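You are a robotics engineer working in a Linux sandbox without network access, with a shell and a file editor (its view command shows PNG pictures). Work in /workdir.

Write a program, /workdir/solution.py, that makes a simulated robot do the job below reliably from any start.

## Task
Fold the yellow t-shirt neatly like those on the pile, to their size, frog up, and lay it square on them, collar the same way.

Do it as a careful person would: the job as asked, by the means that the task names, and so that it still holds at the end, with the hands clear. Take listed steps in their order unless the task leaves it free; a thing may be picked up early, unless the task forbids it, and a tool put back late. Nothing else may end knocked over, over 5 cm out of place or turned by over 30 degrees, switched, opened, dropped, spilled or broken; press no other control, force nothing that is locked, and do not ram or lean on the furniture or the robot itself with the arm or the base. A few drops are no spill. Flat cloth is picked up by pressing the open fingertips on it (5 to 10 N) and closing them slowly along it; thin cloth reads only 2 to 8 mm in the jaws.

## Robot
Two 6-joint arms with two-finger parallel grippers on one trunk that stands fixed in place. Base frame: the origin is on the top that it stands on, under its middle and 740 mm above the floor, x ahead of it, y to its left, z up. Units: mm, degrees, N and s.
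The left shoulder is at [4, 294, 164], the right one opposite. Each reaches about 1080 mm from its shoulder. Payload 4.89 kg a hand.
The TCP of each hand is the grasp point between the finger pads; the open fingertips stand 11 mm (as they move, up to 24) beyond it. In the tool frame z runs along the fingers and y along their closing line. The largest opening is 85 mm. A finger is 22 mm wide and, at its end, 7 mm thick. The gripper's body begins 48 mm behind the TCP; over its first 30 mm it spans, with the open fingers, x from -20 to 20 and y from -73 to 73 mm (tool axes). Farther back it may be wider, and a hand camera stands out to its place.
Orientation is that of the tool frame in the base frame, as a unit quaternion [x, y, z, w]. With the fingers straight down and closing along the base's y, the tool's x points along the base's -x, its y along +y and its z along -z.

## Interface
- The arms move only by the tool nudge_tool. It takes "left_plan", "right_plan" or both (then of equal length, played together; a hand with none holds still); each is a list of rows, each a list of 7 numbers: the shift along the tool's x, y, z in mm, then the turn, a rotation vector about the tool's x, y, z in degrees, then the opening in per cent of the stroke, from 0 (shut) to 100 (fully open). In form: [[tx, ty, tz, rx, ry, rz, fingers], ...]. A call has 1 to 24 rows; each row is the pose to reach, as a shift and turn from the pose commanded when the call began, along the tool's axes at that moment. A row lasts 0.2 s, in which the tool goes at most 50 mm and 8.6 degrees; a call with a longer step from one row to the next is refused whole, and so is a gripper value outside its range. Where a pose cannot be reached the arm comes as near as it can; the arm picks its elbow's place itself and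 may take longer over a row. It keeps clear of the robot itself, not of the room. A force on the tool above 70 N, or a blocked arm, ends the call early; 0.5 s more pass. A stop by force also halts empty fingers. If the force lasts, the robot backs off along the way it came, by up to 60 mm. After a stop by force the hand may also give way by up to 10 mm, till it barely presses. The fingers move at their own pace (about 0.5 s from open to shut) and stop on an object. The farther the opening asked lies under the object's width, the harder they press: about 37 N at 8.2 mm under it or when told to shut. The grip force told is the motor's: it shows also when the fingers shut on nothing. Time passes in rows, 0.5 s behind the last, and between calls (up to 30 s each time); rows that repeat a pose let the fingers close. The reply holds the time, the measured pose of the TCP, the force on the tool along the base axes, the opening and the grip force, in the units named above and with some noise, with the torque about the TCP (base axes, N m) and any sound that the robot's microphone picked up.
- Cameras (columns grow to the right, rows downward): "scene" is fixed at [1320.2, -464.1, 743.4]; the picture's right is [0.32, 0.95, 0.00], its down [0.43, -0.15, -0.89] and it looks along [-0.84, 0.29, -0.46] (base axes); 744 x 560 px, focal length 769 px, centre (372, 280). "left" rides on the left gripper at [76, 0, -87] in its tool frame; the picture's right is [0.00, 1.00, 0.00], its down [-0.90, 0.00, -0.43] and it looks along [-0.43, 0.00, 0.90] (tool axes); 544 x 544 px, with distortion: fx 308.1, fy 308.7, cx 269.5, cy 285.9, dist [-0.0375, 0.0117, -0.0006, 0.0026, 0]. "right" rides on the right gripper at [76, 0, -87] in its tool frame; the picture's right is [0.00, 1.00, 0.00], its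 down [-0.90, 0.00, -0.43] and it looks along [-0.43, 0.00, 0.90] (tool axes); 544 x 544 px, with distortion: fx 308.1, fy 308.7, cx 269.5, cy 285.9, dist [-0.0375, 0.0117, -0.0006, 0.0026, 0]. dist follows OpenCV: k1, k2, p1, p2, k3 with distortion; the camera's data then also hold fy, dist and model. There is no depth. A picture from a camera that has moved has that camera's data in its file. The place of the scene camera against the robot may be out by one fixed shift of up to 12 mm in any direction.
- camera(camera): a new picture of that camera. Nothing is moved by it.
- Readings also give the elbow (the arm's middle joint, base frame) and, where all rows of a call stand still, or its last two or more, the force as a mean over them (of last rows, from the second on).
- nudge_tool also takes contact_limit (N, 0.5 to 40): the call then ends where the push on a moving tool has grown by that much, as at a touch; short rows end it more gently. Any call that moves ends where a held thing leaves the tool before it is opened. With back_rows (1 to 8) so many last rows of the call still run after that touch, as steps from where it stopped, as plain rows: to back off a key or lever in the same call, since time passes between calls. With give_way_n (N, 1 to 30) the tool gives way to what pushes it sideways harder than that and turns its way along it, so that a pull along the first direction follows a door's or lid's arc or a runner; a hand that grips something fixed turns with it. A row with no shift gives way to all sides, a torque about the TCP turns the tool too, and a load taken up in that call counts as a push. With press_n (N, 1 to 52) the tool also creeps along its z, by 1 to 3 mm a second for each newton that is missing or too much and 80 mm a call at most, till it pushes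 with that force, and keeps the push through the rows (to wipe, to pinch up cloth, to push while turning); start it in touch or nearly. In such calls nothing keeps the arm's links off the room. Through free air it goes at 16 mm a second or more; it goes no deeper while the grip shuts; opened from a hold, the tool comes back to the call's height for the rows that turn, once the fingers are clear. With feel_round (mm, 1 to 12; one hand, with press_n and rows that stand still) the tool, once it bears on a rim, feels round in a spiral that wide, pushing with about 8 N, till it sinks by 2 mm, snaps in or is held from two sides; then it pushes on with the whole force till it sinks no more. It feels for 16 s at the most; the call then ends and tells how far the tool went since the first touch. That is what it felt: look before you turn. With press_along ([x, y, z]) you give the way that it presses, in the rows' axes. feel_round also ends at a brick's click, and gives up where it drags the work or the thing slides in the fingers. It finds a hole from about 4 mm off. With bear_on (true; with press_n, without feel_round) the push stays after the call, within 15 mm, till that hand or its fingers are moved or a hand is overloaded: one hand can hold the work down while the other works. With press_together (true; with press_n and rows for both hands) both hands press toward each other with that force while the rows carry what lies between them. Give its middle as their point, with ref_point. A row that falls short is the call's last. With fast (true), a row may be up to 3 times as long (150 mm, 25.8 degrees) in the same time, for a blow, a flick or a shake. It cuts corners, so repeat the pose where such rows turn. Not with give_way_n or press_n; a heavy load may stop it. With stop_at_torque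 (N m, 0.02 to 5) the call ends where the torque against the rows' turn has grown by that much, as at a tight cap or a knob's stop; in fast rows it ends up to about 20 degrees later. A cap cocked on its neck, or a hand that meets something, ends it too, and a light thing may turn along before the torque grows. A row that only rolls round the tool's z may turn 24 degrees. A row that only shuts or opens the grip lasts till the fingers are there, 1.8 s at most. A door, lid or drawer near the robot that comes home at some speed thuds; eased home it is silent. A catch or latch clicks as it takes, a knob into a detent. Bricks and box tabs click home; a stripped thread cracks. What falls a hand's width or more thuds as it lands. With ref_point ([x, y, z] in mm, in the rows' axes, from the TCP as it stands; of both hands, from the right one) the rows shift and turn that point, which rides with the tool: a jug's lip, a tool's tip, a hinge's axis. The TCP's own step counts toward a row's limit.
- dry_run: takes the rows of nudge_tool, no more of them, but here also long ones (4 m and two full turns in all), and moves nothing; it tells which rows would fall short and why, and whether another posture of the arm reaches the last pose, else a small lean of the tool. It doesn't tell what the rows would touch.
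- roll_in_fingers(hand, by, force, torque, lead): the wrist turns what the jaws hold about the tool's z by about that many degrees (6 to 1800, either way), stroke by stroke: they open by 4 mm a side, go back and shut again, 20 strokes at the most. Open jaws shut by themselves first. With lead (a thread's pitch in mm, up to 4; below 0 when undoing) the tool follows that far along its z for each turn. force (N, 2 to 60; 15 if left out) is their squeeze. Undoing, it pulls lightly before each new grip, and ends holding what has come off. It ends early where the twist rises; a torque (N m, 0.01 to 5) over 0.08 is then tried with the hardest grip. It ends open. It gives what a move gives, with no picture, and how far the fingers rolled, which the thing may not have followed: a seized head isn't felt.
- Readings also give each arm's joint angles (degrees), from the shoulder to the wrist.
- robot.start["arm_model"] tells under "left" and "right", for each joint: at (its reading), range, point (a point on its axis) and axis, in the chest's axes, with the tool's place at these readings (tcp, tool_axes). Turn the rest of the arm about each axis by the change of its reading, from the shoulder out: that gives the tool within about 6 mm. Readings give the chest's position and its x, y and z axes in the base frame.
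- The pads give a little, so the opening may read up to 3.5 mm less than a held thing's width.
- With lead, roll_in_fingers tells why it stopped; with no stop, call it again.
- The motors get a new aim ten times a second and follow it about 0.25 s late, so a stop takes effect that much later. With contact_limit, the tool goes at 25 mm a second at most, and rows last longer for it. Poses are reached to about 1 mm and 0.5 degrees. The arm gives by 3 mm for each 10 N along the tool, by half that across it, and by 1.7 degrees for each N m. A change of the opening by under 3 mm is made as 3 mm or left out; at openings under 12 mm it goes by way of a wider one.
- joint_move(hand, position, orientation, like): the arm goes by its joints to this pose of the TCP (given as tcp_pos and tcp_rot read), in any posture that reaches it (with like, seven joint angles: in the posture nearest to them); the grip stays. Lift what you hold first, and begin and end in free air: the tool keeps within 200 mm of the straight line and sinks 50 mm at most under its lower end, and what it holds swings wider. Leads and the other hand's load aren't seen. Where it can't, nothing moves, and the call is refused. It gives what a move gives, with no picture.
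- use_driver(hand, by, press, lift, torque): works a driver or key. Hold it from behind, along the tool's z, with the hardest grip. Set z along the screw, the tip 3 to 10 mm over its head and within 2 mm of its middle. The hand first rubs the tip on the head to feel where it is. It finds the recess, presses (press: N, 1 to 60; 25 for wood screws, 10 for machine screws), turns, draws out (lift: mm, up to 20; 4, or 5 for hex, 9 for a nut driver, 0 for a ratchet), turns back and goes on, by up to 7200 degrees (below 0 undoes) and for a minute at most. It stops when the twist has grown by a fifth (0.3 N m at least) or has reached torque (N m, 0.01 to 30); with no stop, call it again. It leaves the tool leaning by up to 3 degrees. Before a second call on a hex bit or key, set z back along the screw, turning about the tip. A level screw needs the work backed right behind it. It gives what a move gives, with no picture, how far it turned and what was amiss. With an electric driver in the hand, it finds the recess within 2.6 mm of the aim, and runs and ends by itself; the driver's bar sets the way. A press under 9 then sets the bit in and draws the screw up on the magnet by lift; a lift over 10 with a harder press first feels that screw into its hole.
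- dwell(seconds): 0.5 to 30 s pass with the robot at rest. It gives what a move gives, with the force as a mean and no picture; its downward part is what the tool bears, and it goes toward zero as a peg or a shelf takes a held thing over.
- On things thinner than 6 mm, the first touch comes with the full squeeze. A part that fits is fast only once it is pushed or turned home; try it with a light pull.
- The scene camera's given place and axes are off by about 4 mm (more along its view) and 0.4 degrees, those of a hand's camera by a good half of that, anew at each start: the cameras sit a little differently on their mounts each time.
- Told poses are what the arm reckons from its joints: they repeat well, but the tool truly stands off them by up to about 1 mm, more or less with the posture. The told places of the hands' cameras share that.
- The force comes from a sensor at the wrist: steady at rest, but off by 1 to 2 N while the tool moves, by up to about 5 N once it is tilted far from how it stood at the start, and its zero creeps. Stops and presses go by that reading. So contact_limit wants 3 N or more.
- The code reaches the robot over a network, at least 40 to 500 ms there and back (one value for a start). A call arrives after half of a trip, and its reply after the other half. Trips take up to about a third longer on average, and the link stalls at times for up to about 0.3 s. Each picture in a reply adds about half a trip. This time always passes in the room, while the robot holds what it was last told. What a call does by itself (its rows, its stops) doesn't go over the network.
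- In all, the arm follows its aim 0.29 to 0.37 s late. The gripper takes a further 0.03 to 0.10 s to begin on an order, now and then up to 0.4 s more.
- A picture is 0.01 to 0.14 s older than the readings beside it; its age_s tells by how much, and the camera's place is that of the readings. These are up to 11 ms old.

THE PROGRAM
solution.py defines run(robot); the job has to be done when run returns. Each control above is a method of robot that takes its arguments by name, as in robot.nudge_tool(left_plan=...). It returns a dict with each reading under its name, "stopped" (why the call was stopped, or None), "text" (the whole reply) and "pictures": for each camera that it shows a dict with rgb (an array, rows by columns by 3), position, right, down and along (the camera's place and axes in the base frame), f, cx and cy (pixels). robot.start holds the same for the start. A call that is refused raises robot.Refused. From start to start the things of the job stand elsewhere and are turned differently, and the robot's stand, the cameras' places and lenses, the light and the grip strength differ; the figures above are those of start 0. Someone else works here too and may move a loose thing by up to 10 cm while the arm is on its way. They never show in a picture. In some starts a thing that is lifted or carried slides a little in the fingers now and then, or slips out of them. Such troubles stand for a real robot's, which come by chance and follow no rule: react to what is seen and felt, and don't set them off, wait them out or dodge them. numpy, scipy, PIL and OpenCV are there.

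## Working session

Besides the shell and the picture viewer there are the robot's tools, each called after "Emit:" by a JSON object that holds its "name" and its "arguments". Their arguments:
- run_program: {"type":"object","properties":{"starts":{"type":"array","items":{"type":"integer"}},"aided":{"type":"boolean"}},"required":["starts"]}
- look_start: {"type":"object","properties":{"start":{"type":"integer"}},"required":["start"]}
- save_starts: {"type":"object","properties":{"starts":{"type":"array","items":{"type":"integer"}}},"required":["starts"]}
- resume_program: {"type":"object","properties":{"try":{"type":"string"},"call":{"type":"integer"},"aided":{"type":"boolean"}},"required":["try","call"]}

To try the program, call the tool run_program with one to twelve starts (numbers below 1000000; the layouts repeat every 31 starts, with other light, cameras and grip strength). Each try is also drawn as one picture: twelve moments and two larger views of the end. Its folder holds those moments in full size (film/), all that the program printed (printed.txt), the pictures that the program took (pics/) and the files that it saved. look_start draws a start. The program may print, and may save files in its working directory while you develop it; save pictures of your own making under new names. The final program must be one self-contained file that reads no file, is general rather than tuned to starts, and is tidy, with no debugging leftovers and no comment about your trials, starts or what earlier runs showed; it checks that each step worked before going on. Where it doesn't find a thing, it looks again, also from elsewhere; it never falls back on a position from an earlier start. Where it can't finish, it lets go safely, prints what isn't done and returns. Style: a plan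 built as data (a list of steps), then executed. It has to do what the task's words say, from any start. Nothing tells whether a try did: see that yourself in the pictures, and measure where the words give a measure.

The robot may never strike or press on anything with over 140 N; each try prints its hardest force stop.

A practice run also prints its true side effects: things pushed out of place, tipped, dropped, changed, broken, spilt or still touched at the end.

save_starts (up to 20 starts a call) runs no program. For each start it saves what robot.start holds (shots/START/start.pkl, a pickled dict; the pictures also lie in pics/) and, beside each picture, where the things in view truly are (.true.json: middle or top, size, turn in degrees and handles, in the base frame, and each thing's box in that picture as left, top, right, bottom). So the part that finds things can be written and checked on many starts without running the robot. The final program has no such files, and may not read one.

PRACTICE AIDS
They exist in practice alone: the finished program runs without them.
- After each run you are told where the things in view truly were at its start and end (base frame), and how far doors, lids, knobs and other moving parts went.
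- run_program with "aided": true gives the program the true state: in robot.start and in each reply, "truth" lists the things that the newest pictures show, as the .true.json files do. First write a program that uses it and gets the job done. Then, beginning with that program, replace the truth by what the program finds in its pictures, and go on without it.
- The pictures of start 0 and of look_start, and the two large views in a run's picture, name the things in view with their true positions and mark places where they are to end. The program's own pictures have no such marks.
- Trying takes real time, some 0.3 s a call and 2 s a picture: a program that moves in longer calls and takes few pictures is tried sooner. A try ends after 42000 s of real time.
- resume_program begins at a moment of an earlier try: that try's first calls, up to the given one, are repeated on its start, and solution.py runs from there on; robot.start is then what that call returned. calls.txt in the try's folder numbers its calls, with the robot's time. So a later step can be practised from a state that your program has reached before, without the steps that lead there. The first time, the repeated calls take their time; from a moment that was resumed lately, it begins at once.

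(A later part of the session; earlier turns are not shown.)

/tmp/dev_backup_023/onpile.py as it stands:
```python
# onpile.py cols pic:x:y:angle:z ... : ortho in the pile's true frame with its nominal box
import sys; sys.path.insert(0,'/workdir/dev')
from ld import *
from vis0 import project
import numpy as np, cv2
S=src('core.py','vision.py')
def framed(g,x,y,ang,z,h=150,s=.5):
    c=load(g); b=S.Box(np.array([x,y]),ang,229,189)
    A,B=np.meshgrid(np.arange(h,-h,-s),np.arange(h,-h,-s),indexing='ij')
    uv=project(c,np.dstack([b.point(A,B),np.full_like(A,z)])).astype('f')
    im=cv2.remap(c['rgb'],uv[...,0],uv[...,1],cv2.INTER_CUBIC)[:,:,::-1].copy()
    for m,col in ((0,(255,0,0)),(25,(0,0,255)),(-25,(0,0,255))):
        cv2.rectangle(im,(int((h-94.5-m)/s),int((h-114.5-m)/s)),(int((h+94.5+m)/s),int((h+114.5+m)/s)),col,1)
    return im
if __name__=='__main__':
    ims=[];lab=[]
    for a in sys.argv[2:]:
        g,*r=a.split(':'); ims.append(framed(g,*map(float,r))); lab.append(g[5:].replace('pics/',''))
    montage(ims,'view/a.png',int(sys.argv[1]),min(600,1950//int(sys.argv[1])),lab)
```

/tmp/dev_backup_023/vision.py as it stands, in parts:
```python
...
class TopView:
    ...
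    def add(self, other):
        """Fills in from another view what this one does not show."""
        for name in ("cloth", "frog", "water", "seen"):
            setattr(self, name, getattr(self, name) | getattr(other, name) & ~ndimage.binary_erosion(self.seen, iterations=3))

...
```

View /workdir/view/a.png

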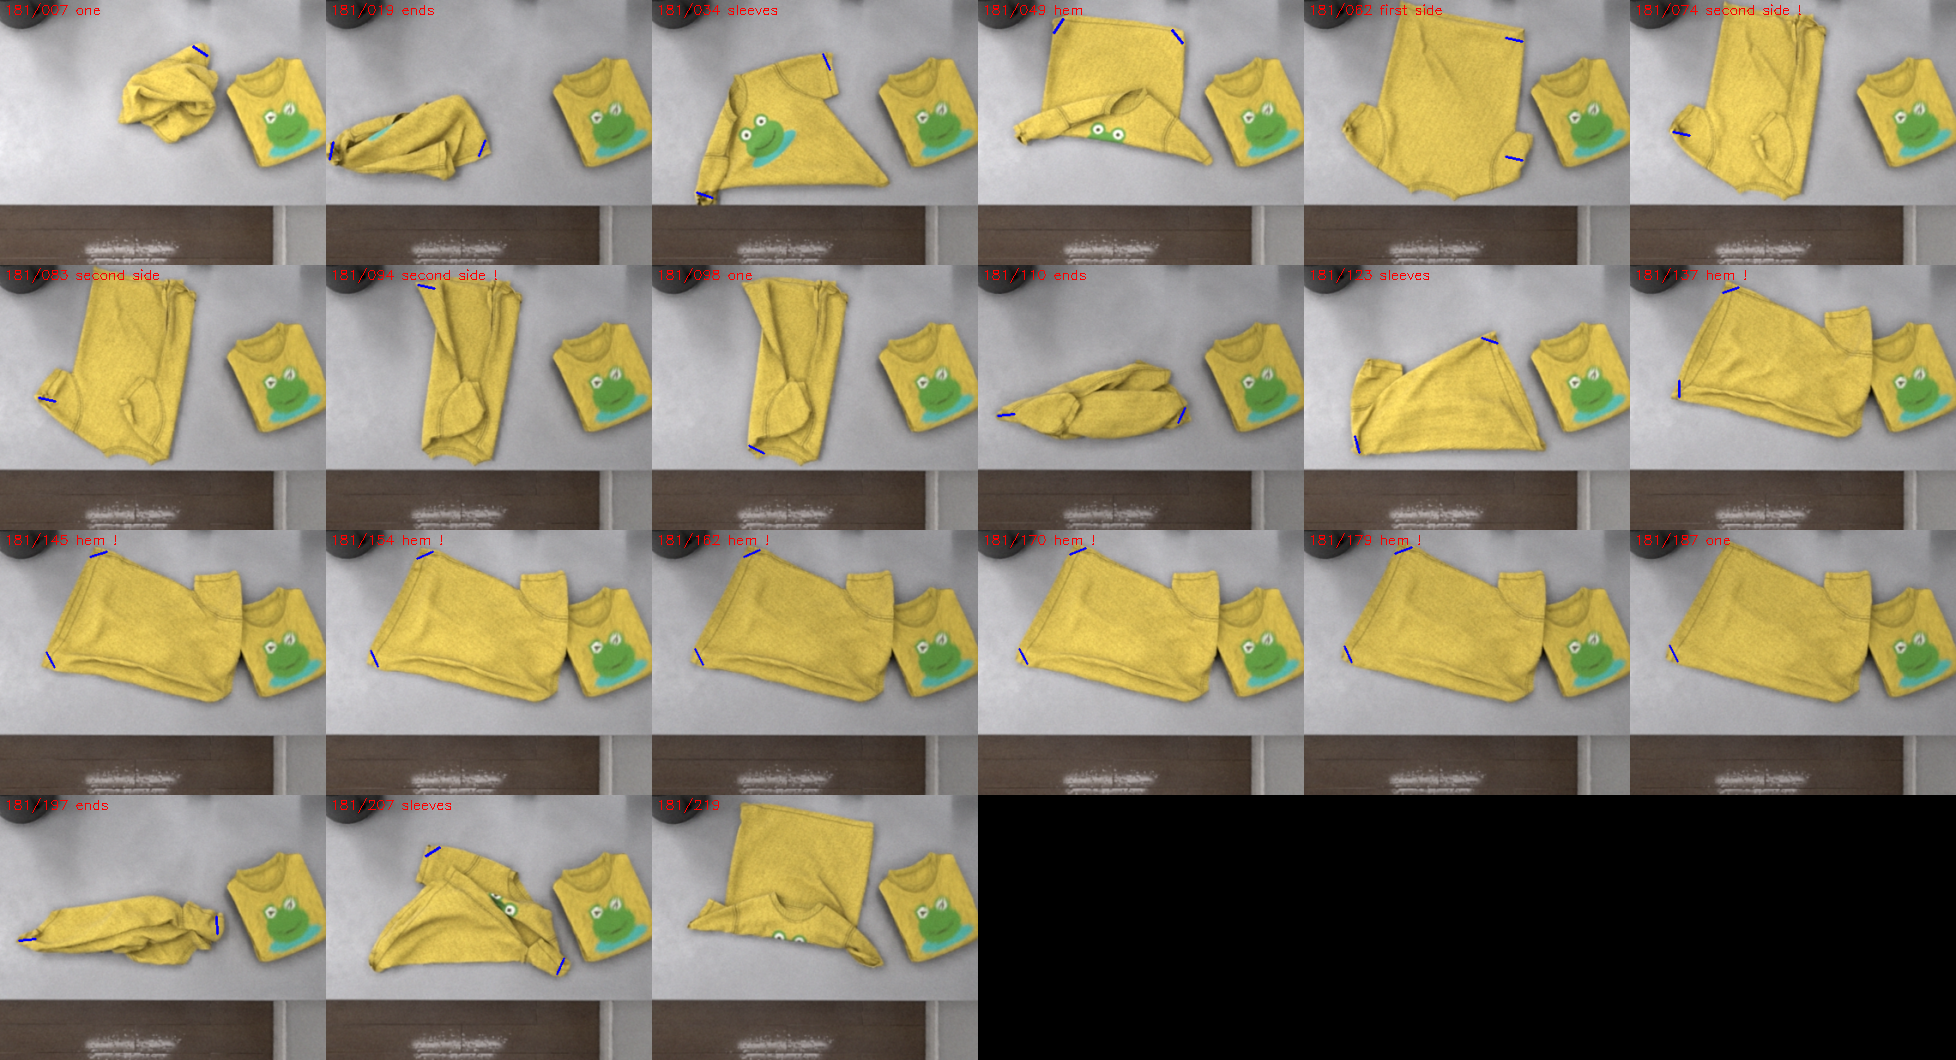

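```bash
cd /workdir; grep -B22 -A8 "setback the right hand fell short" runs/023_start216/log.txt | cut -c1-230; echo ======; grep -B20 -A8 "setback the arms have no room" runs/023_start193/log.txt | cut -c1-200; cat > /tmp/sl.py <<'E'
import sys,glob,re
import numpy as np
rows=[]
for d in sorted(g for p in sys.argv[1:] for g in glob.glob(p)):
    t=open(d+'/log.txt').read().replace('\n  ',' ').replace('\n -',' -'); sl=None; seen=set()
    for l in t.split('\n'):
        m=re.match(r'flat\?.*sleeves (\S+) (\S+)',l)
        if m: sl=(float(m[2]),-float(m[1])); seen=set()
        m=re.match(r'profile \[(1|1, -1)\] \[([^\]]*)\]',l)
        if m and sl and m[1] not in seen:
            seen.add(m[1]); v=np.array(m[2].split(),float); v=v if m[1]=='1' else v[len(v)//2:]
            rows.append((sl[m[1]!='1'],v[11:].max(),v[11:].min(),d[5:],m[1]))
for r in sorted(rows)[:26]: print('%.0f %.0f %.0f'%r[:3],*r[3:])
print(len(rows),[r for r in rows if r[1]>15])
E
python3 /tmp/sl.py 'runs/02*'
```

```text
take 1 strain 0 {'left': (array([324.7, 112.4]), -12), 'right': (array([ 580.7, -242.8]), 118)}
#138 t=347.8 (+7.5) real=43 rows=18  
      left tip [324.6 112.7   6.8] yaw -12 lean [ 0.2 -0.1] F [-0.1, -0.7, 0.4] w 32.5 gf 0.0
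      right tip [ 581.1 -243.1    6.1] yaw 118 lean [0.  0.3] F [0.4, -0.4, -0.1] w 31.9 gf 0.1
#139 t=350.0 (+2.2) real=121 rows=4 {'press_n': 7.0} 
      left tip [327.4 111.7   2.6] yaw -12 lean [-0.3 -0.2] F [0.4, 0.7, 9.7] w 9.7 gf 1.7
      right tip [ 580.1 -241.7    2. ] yaw 118 lean [ 0.4 -0.1] F [-0.7, -2.7, 8.7] w 8.0 gf 1.3
#140 t=351.5 (+1.5) real=117 rows=4  
      left tip [325.7 112.4   2.6] yaw -12 lean [-0.4 -0.3] F [0.6, -0.8, 5.9] w 3.2 gf 19.3
      right tip [ 581.4 -242.6    1.6] yaw 118 lean [ 0.2 -0.3] F [-2.4, 0.8, 10.0] w 3.2 gf 31.8
#141 t=355.0 (+3.5) real=195 rows=11  
      left tip [490.7 272.5 271.1] yaw -64 lean [0.1 0.2] F [-0.6, -0.7, -0.1] w 3.2 gf 19.1
      right tip [ 377.9 -115.4  272.7] yaw 65 lean [0.  0.2] F [-0.2, -0.3, -0.1] w 3.2 gf 31.6
#142 t=357.8 (+2.8) real=102 rows=11   right hand out of reach, approached as far as the arm can: row 10 (row 10: the arm would meet the other arm; short by 9.0 mm and 2.0 degrees)
      left tip [614.1 287.5 360.1] yaw -127 lean [-0.1  0.1] F [-0.7, -0.9, -0.4] w 3.2 gf 18.5
      right tip [214.4 206.  364.1] yaw 4 lean [17.9 -7.9] F [-0.1, 0.3, -0.4] w 3.2 gf 32.1
#143 t=358.8 (+1.0) real=34 rows=12   right hand out of reach, approached as far as the arm can: row 1 (row 1: the arm would meet the other arm; short by 11.0 mm and 4.0 degrees)
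      left tip [614.  287.5 360.2] yaw -127 lean [-0.1  0.1] F [-0.6, -0.7, -0.2] w 3.2 gf 18.9
      right tip [214.  207.5 364. ] yaw 4 lean [18.3 -8. ] F [1.2, -0.4, -0.9] w 3.2 gf 31.5
#144 t=359.6 (+0.8) real=29 rows=12   left hand out of reach, approached as far as the arm can: row 1 (row 1: the arm would meet the other arm; short by 4.0 mm and 3.0 degrees) right hand out of reach, approached as far as the arm
      left tip [614.  287.5 360.2] yaw -127 lean [-0.1  0.1] F [-0.6, -0.7, -0.4] w 3.2 gf 19.1
      right tip [214.1 207.4 363.9] yaw 4 lean [18.3 -8. ] F [0.9, -0.7, -0.6] w 3.2 gf 31.6
setback the right hand fell short
#145 t=362.8 (+3.2) real=100 rows=11  
      left tip [614.5 287.6 150.5] yaw -127 lean [-0.3 -0.2] F [0.1, -0.7, -0.3] w 50.4 gf 0.0
      right tip [214.4 208.2 157.2] yaw 4 lean [ 9.1 -9.1] F [0.3, -0.5, 0.0] w 50.0 gf 0.0
#146 t=367.4 (+4.6) real=15 rows=18  
      left tip [491.6 150.1 542.3] yaw 0 lean [12.  -0.2] F [0.5, 0.0, 0.6] w 85.1 gf 0.1
      right tip [ 356.1 -320.8  396. ] yaw 0 lean [12.1 -0.2] F [-0.2, 0.2, 0.4] w 82.8 gf 0.1
#147 pic right {"centre": [424.0, 238.0, 16.0], "corners": [[655.0, 256.0, 9.0], [645.0, 283.0, 4.0], [180.0, 190.0, 8.0], [183.0, 185.0, 3.0]], "top_z": 40.0, "own_corners": [[281.0, 215.0, 1.0], [579.0, 257.0, 1.0], [642.0, 281.
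#148 pic left {"centre": [424.0, 238.0, 16.0], "corners": [[655.0, 256.0, 9.0], [645.0, 283.0, 4.0], [180.0, 190.0, 8.0], [183.0, 185.0, 3.0]], "top_z": 40.0, "own_corners": [[281.0, 215.0, 1.0], [579.0, 257.0, 1.0], [642.0, 281.0
======
STEP spread the shirt face down
body Box(middle=array([ 377.8, -118.3]), angle=np.float64(85.78263476875476), length=np.float64(407.7005039326788), width=np.float64(285.33089864717715)) off 9 hem (array([ 216., -324.]), array([ 508.
MOVE sleeves
place [340. -80.] 0.0
take 1 strain 0 {'right': (array([491.6,  29.9]), 49), 'left': (array([223.8,   7.4]), -9)}
#135 t=357.0 (+6.8) real=52 rows=13  
      left tip [225.8  12.    5.6] yaw -9 lean [ 5.  -1.7] F [0.2, 0.5, 0.9] w 32.4 gf 0.1
      right tip [491.2  24.9   5.4] yaw 49 lean [-0.1  0.7] F [1.2, -0.3, 1.9] w 32.0 gf 0.0
#136 t=359.1 (+2.1) real=151 rows=4 {'press_n': 7.0} 
      left tip [228.1  11.    4.5] yaw -10 lean [ 4.8 -1.3] F [-0.3, -1.3, 8.0] w 10.0 gf 2.0
      right tip [492.6  26.5   4.4] yaw 49 lean [0.2 0.4] F [-0.8, 0.5, 7.9] w 10.8 gf 3.7
#137 t=360.7 (+1.6) real=131 rows=4  
      left tip [226.4  11.9   4.1] yaw -9 lean [ 4.5 -1.3] F [2.3, -0.6, 8.1] w 5.2 gf 41.9
      right tip [491.8  25.4   4.7] yaw 49 lean [0.1 0.4] F [1.0, 1.4, 6.6] w 4.0 gf 41.6
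#138 t=364.0 (+3.3) real=152 rows=11  
      left tip [125.1  50.7 300. ] yaw -55 lean [  4.4 -23.3] F [-1.2, -0.6, -0.7] w 4.8 gf 41.7
      right tip [ 314.4 -108.6  294.6] yaw 4 lean [0.1 0.3] F [1.0, 0.3, -0.5] w 4.0 gf 42.2
#139 t=366.8 (+2.8) real=104 rows=10  
      left tip [ 73.1  49.7 366. ] yaw -106 lean [  9.  -27.7] F [-1.6, -0.4, -0.5] w 4.4 gf 41.2
      right tip [  67.3 -210.   365.1] yaw -47 lean [17.8 -8.8] F [0.6, 0.4, 0.1] w 3.6 gf 42.1
setback the arms have no room for a move
#140 t=369.6 (+2.8) real=111 rows=8  
      left tip [353.4  51.6 277.1] yaw -105 lean [  8.8 -27.7] F [-1.5, -0.5, -0.6] w 4.4 gf 41.8
      right tip [ 348.1 -211.1  275.6] yaw -47 lean [18.  -8.3] F [0.3, 0.2, 0.3] w 3.6 gf 41.7
#141 t=372.1 (+2.5) real=89 rows=8  
      left tip [352.9  50.8 160.5] yaw -106 lean [  8.9 -18.6] F [-1.0, -0.1, 0.0] w 50.1 gf 0.1
      right tip [ 346.5 -211.   152.3] yaw -47 lean [ 9.1 -8.6] F [-0.1, 0.0, 0.3] w 50.4 gf 0.1
#142 t=375.9 (+3.8) real=27 rows=15  
      left tip [340.  267.3 400. ] yaw 0 lean [11.5 -0.4] F [0.1, 0.2, 0.3] w 83.2 gf 0.2
169 20 14 023_start202 1, -1
171 40 9 023_start192 1, -1
177 -0 -5 022_start185 1, -1
182 11 4 022_start160 1, -1
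182 8 5 022_start156 1, -1
184 7 4 023_start203 1, -1
185 8 3 023_start212 1, -1
186 5 -7 022_start183 1
187 3 -0 022_start183 1, -1
187 6 4 023_start191 1, -1
189 6 3 023_start190 1, -1
189 2 -1 022_start183 1
189 4 0 022_start183 1, -1
190 5 2 023_start190 1, -1
191 -1 -4 022_start170 1, -1
192 -3 -5 023_start202 1, -1
192 2 1 022_start164 1
192 14 10 022_start172 1
193 13 9 022_start172 1
195 2 -1 023_start216 1
195 -5 -7 022_start172 1, -1
195 0 -2 022_start162 1
195 6 0 022_start160 1
196 -1 -3 023_start203 1
197 9 6 023_start187 1, -1
197 11 -0 023_start212 1, -1
75 [(236.58796670572323, np.float64(150.0), np.float64(75.0), '022_start181', '1, -1'), (171.32111205064479, np.float64(40.0), np.float64(9.0), '023_start192', '1, -1'), (169.03630374829817, np.float64(20.0), np.float64(14.0), '023_start202', '1, -1')]
```

```bash
cd /workdir; cat > /tmp/tr.py <<'E'
import sys,glob,re
for d in sorted(g for p in sys.argv[1:] for g in glob.glob(p)):
    L=open(d+'/log.txt').read().split('\n')
    for i,l in enumerate(L):
        if l.startswith('packet'):
            v=list(map(float,l.split()[1:])); out=[]; k=i+1
            while k<len(L) and not L[k].startswith(('on pile','STEP')): k+=1
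            calls=[]
            for m in L[i:k]:
                if m.startswith('#') and 'rows' in m: calls.append([])
                r=re.search(r'tip \[ *(\S+) +(\S+) +(\S+) *\].*lean \[ *(-?[\d.]+) +(-?[\d.]+) *\] F \[(.*)\] w ([\d.]+)',m)
                if r and calls: calls[-1].append((float(r[3]),(float(r[4])**2+float(r[5])**2)**.5,eval(r[6])[2],float(r[7])))
            j=[n for n,c in enumerate(calls) if c and all(x[3]<12 for x in c)]
            if not j: continue
            txt=' | '.join(' '.join('z%.0f L%.0f F%.1f w%.1f'%x for x in calls[n]) for n in (j[0],j[-1],j[-1]+1) if n<len(calls))
            off=next((m for m in L[k:k+5] if m.startswith('offsets')),'')
            print(d[5:8],d.split('start')[1],'pk %.0f mid %.0f op %.0f'%(v[1]-v[0],v[2],v[4]),L[i+1][5:16],txt,off[8:])
E
python3 /tmp/tr.py 'runs/022*' 'runs/023*'; python3 dev/packets.py 6 'runs/023*'
```

```text
022 156 pk 239 mid 1 op 59 2 strain 0  z7 L8 F11.2 w4.8 z7 L9 F19.6 w8.5 | z7 L8 F11.2 w4.8 z7 L9 F19.6 w8.5 | z150 L0 F-0.6 w49.9 z150 L9 F0.2 w50.4 
022 156 pk 234 mid 1 op 65 4 strain 0  z7 L8 F13.2 w7.6 z7 L8 F11.6 w8.7 | z59 L0 F3.0 w7.6 z60 L18 F2.6 w8.1 | z121 L0 F-0.4 w34.5 z123 L9 F-0.1 w34.0 [ 16.   4. -14.]
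022 158 pk 236 mid 1 op 59 1 strain 0  z6 L8 F13.9 w7.3 z7 L8 F13.9 w5.9 | z156 L0 F1.0 w6.5 z158 L9 F0.3 w5.7 | z62 L9 F0.4 w33.5 z68 L28 F1.8 w34.0 [62. 38. 24.]
022 160 pk 233 mid -8 op 56 1 strain 0  z7 L8 F19.9 w8.6 z6 L8 F23.7 w8.6 | z172 L0 F-0.2 w7.9 z175 L9 F-0.3 w7.9 | z57 L0 F1.0 w33.8 z63 L13 F0.4 w34.6 [28. 10. 15.]
022 164 pk 237 mid -5 op 60 1 strain 0  z6 L8 F19.1 w7.1 z6 L8 F21.6 w8.5 | z58 L0 F3.6 w6.8 z60 L9 F3.1 w7.5 | z122 L0 F0.2 w33.7 z122 L9 F-0.3 w33.7 [-4.  4. -1.]
022 170 pk 231 mid 2 op 56 1 strain 0  z7 L8 F13.4 w9.2 z6 L8 F13.8 w8.0 | z58 L0 F2.5 w8.5 z60 L9 F2.6 w7.2 | z121 L0 F-0.5 w34.5 z124 L9 F-0.5 w34.0 [5. 5. 8.]
022 172 pk 241 mid 5 op 61 1 strain 0  z7 L9 F18.5 w8.7 z7 L8 F7.5 w7.6 | z59 L0 F4.7 w8.5 z60 L9 F2.6 w6.9 | z122 L0 F0.2 w34.5 z124 L9 F-0.4 w34.0 [ 8.  4. 13.]
022 172 pk 241 mid 9 op 65 1 strain 0  z8 L8 F15.8 w8.7 z5 L9 F14.1 w6.9 | z59 L0 F3.6 w8.5 z61 L9 F3.1 w6.4 | z122 L0 F-0.1 w34.5 z124 L9 F-0.2 w34.5 [12.  1.  9.]
022 176 pk 239 mid -10 op 56 2 strain 0  z5 L9 F14.6 w7.5 z6 L8 F15.5 w7.5 | z59 L9 F2.6 w7.2 z59 L0 F7.0 w6.8 | z125 L12 F0.1 w34.1 z131 L20 F0.8 w34.1 [ 14.  -8. -14.]
022 183 pk 233 mid -5 op 56 1 strain 0  z6 L8 F23.9 w8.8 z6 L8 F19.9 w8.2 | z87 L0 F0.0 w7.5 z88 L9 F-0.2 w7.5 | z122 L0 F-0.4 w33.7 z125 L9 F-0.1 w34.3 [21. -0.  4.]
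022 183 pk 248 mid 1 op 74 1 strain 0  z5 L8 F18.1 w8.2 z6 L8 F12.7 w8.2 | z58 L0 F3.5 w7.5 z60 L9 F3.8 w7.1 | z121 L0 F-0.3 w33.7 z123 L9 F-0.2 w34.3 
022 185 pk 231 mid 1 op 56 4 strain 0  z7 L8 F18.8 w8.5 z5 L9 F14.1 w8.1 | z80 L0 F0.3 w8.1 z85 L31 F-0.1 w6.8 | z122 L0 F-0.1 w34.1 z134 L27 F-1.0 w33.5 [ 18.   6. -19.]
022 185 pk 234 mid -3 op 56 4 strain 0  z6 L9 F15.5 w8.5 z6 L8 F18.4 w8.1 | z80 L0 F0.8 w8.1 z86 L31 F-1.0 w7.2 | z121 L0 F-0.1 w34.1 z134 L27 F-0.7 w34.5 [ 13.  11. -13.]
023 187 pk 226 mid 5 op 56 4 strain 0  z6 L9 F20.9 w10.5 z6 L9 F16.2 w9.2 | z71 L0 F-0.3 w8.4 z74 L13 F0.5 w7.6 | z123 L0 F-0.4 w34.4 z124 L9 F0.7 w34.4 [10.  2.  0.]
023 187 pk 231 mid 1 op 56 2 strain 0  z7 L7 F19.3 w10.5 z7 L8 F6.8 w7.1 | z68 L0 F0.4 w8.8 z73 L21 F1.7 w6.7 | z122 L0 F-0.5 w34.4 z124 L9 F1.0 w34.4 [ 15.  -7. -10.]
023 188 pk 239 mid 8 op 56 1 strain 0  z7 L8 F19.1 w7.6 z6 L8 F15.2 w8.8 | z188 L9 F-0.3 w6.0 z189 L12 F0.7 w7.6 | z60 L9 F1.2 w34.4 z61 L9 F0.8 w34.4 [-21.   3. -12.]
023 189 pk 233 mid -3 op 56 1 strain 0  z6 L8 F15.0 w8.1 z6 L8 F20.7 w8.7 | z156 L0 F0.4 w7.2 z158 L9 F0.4 w7.5 | z62 L12 F0.5 w33.9 z64 L16 F0.2 w34.5 [-8.  4. 14.]
023 189 pk 246 mid -1 op 72 1 strain 0  z7 L8 F16.0 w8.4 z5 L8 F18.6 w7.5 | z159 L0 F1.1 w7.5 z162 L9 F0.0 w6.7 | z58 L4 F1.7 w33.9 z64 L16 F0.8 w33.9 [1. 2. 8.]
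023 190 pk 238 mid -7 op 59 5 strain 0  z5 L8 F15.9 w6.8 z5 L8 F19.4 w8.4 | z72 L0 F0.6 w6.1 z74 L9 F0.8 w7.6 | z130 L20 F-0.5 w34.6 z138 L38 F-0.9 w33.4 [-2. 38.  8.]
023 190 pk 244 mid 4 op 68 3 strain 0  z5 L6 F22.7 w9.5 z6 L8 F14.9 w9.1 | z58 L0 F3.0 w8.7 z60 L9 F2.7 w8.4 | z133 L25 F-0.6 w33.4 z139 L48 F-1.3 w34.6 [-16.   1.   1.]
023 191 pk 237 mid -1 op 56 1 strain 0  z5 L8 F22.3 w8.4 z6 L8 F16.1 w8.4 | z58 L0 F1.8 w7.9 z60 L9 F2.4 w7.7 | z125 L9 F-0.2 w34.1 z123 L9 F-0.5 w33.7 [ -7.   0. -13.]
023 193 pk 239 mid -3 op 57 2 strain 0  z6 L6 F22.6 w9.2 z6 L8 F18.0 w8.5 | z89 L4 F1.5 w7.5 z91 L13 F0.4 w7.5 | z138 L38 F-0.1 w34.5 z141 L45 F0.2 w34.5 [ 1. -3.  1.]
023 202 pk 231 mid -8 op 56 1 strain 0  z6 L9 F13.6 w5.7 z7 L8 F15.0 w8.4 | z58 L0 F3.2 w5.2 z61 L29 F3.6 w7.6 | z122 L0 F-0.9 w34.4 z128 L13 F-1.0 w34.4 [-26.  21.   7.]
023 203 pk 230 mid -3 op 56 1 strain 0  z6 L7 F19.3 w8.8 z7 L12 F14.1 w8.1 | z58 L0 F2.8 w8.5 z60 L9 F3.2 w7.2 | z120 L0 F-1.0 w35.2 z124 L9 F-0.4 w34.1 [23.  2. 26.]
023 203 pk 230 mid 0 op 56 1 strain 0  z8 L16 F16.8 w8.5 z8 L17 F13.9 w6.4 | z87 L0 F-0.8 w8.1 z89 L9 F-0.6 w6.0 | z122 L0 F-1.5 w34.1 z124 L9 F-1.2 w34.1 [-24. -26. -13.]
023 206 pk 244 mid 7 op 69 1 strain 0  z5 L6 F15.6 w8.8 z7 L8 F14.3 w8.0 | z172 L0 F0.4 w8.4 z173 L9 F0.2 w7.1 | z62 L13 F0.8 w34.4 z62 L18 F1.4 w34.4 [-2.  7. -9.]
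023 216 pk 231 mid -1 op 56 7 strain 2  z8 L9 F19.0 w8.0 z6 L8 F14.8 w7.6 | z72 L0 F1.1 w7.2 z77 L30 F1.0 w6.5 | z122 L0 F0.2 w34.4 z134 L27 F0.1 w34.4 [-17.  15.  -3.]
```

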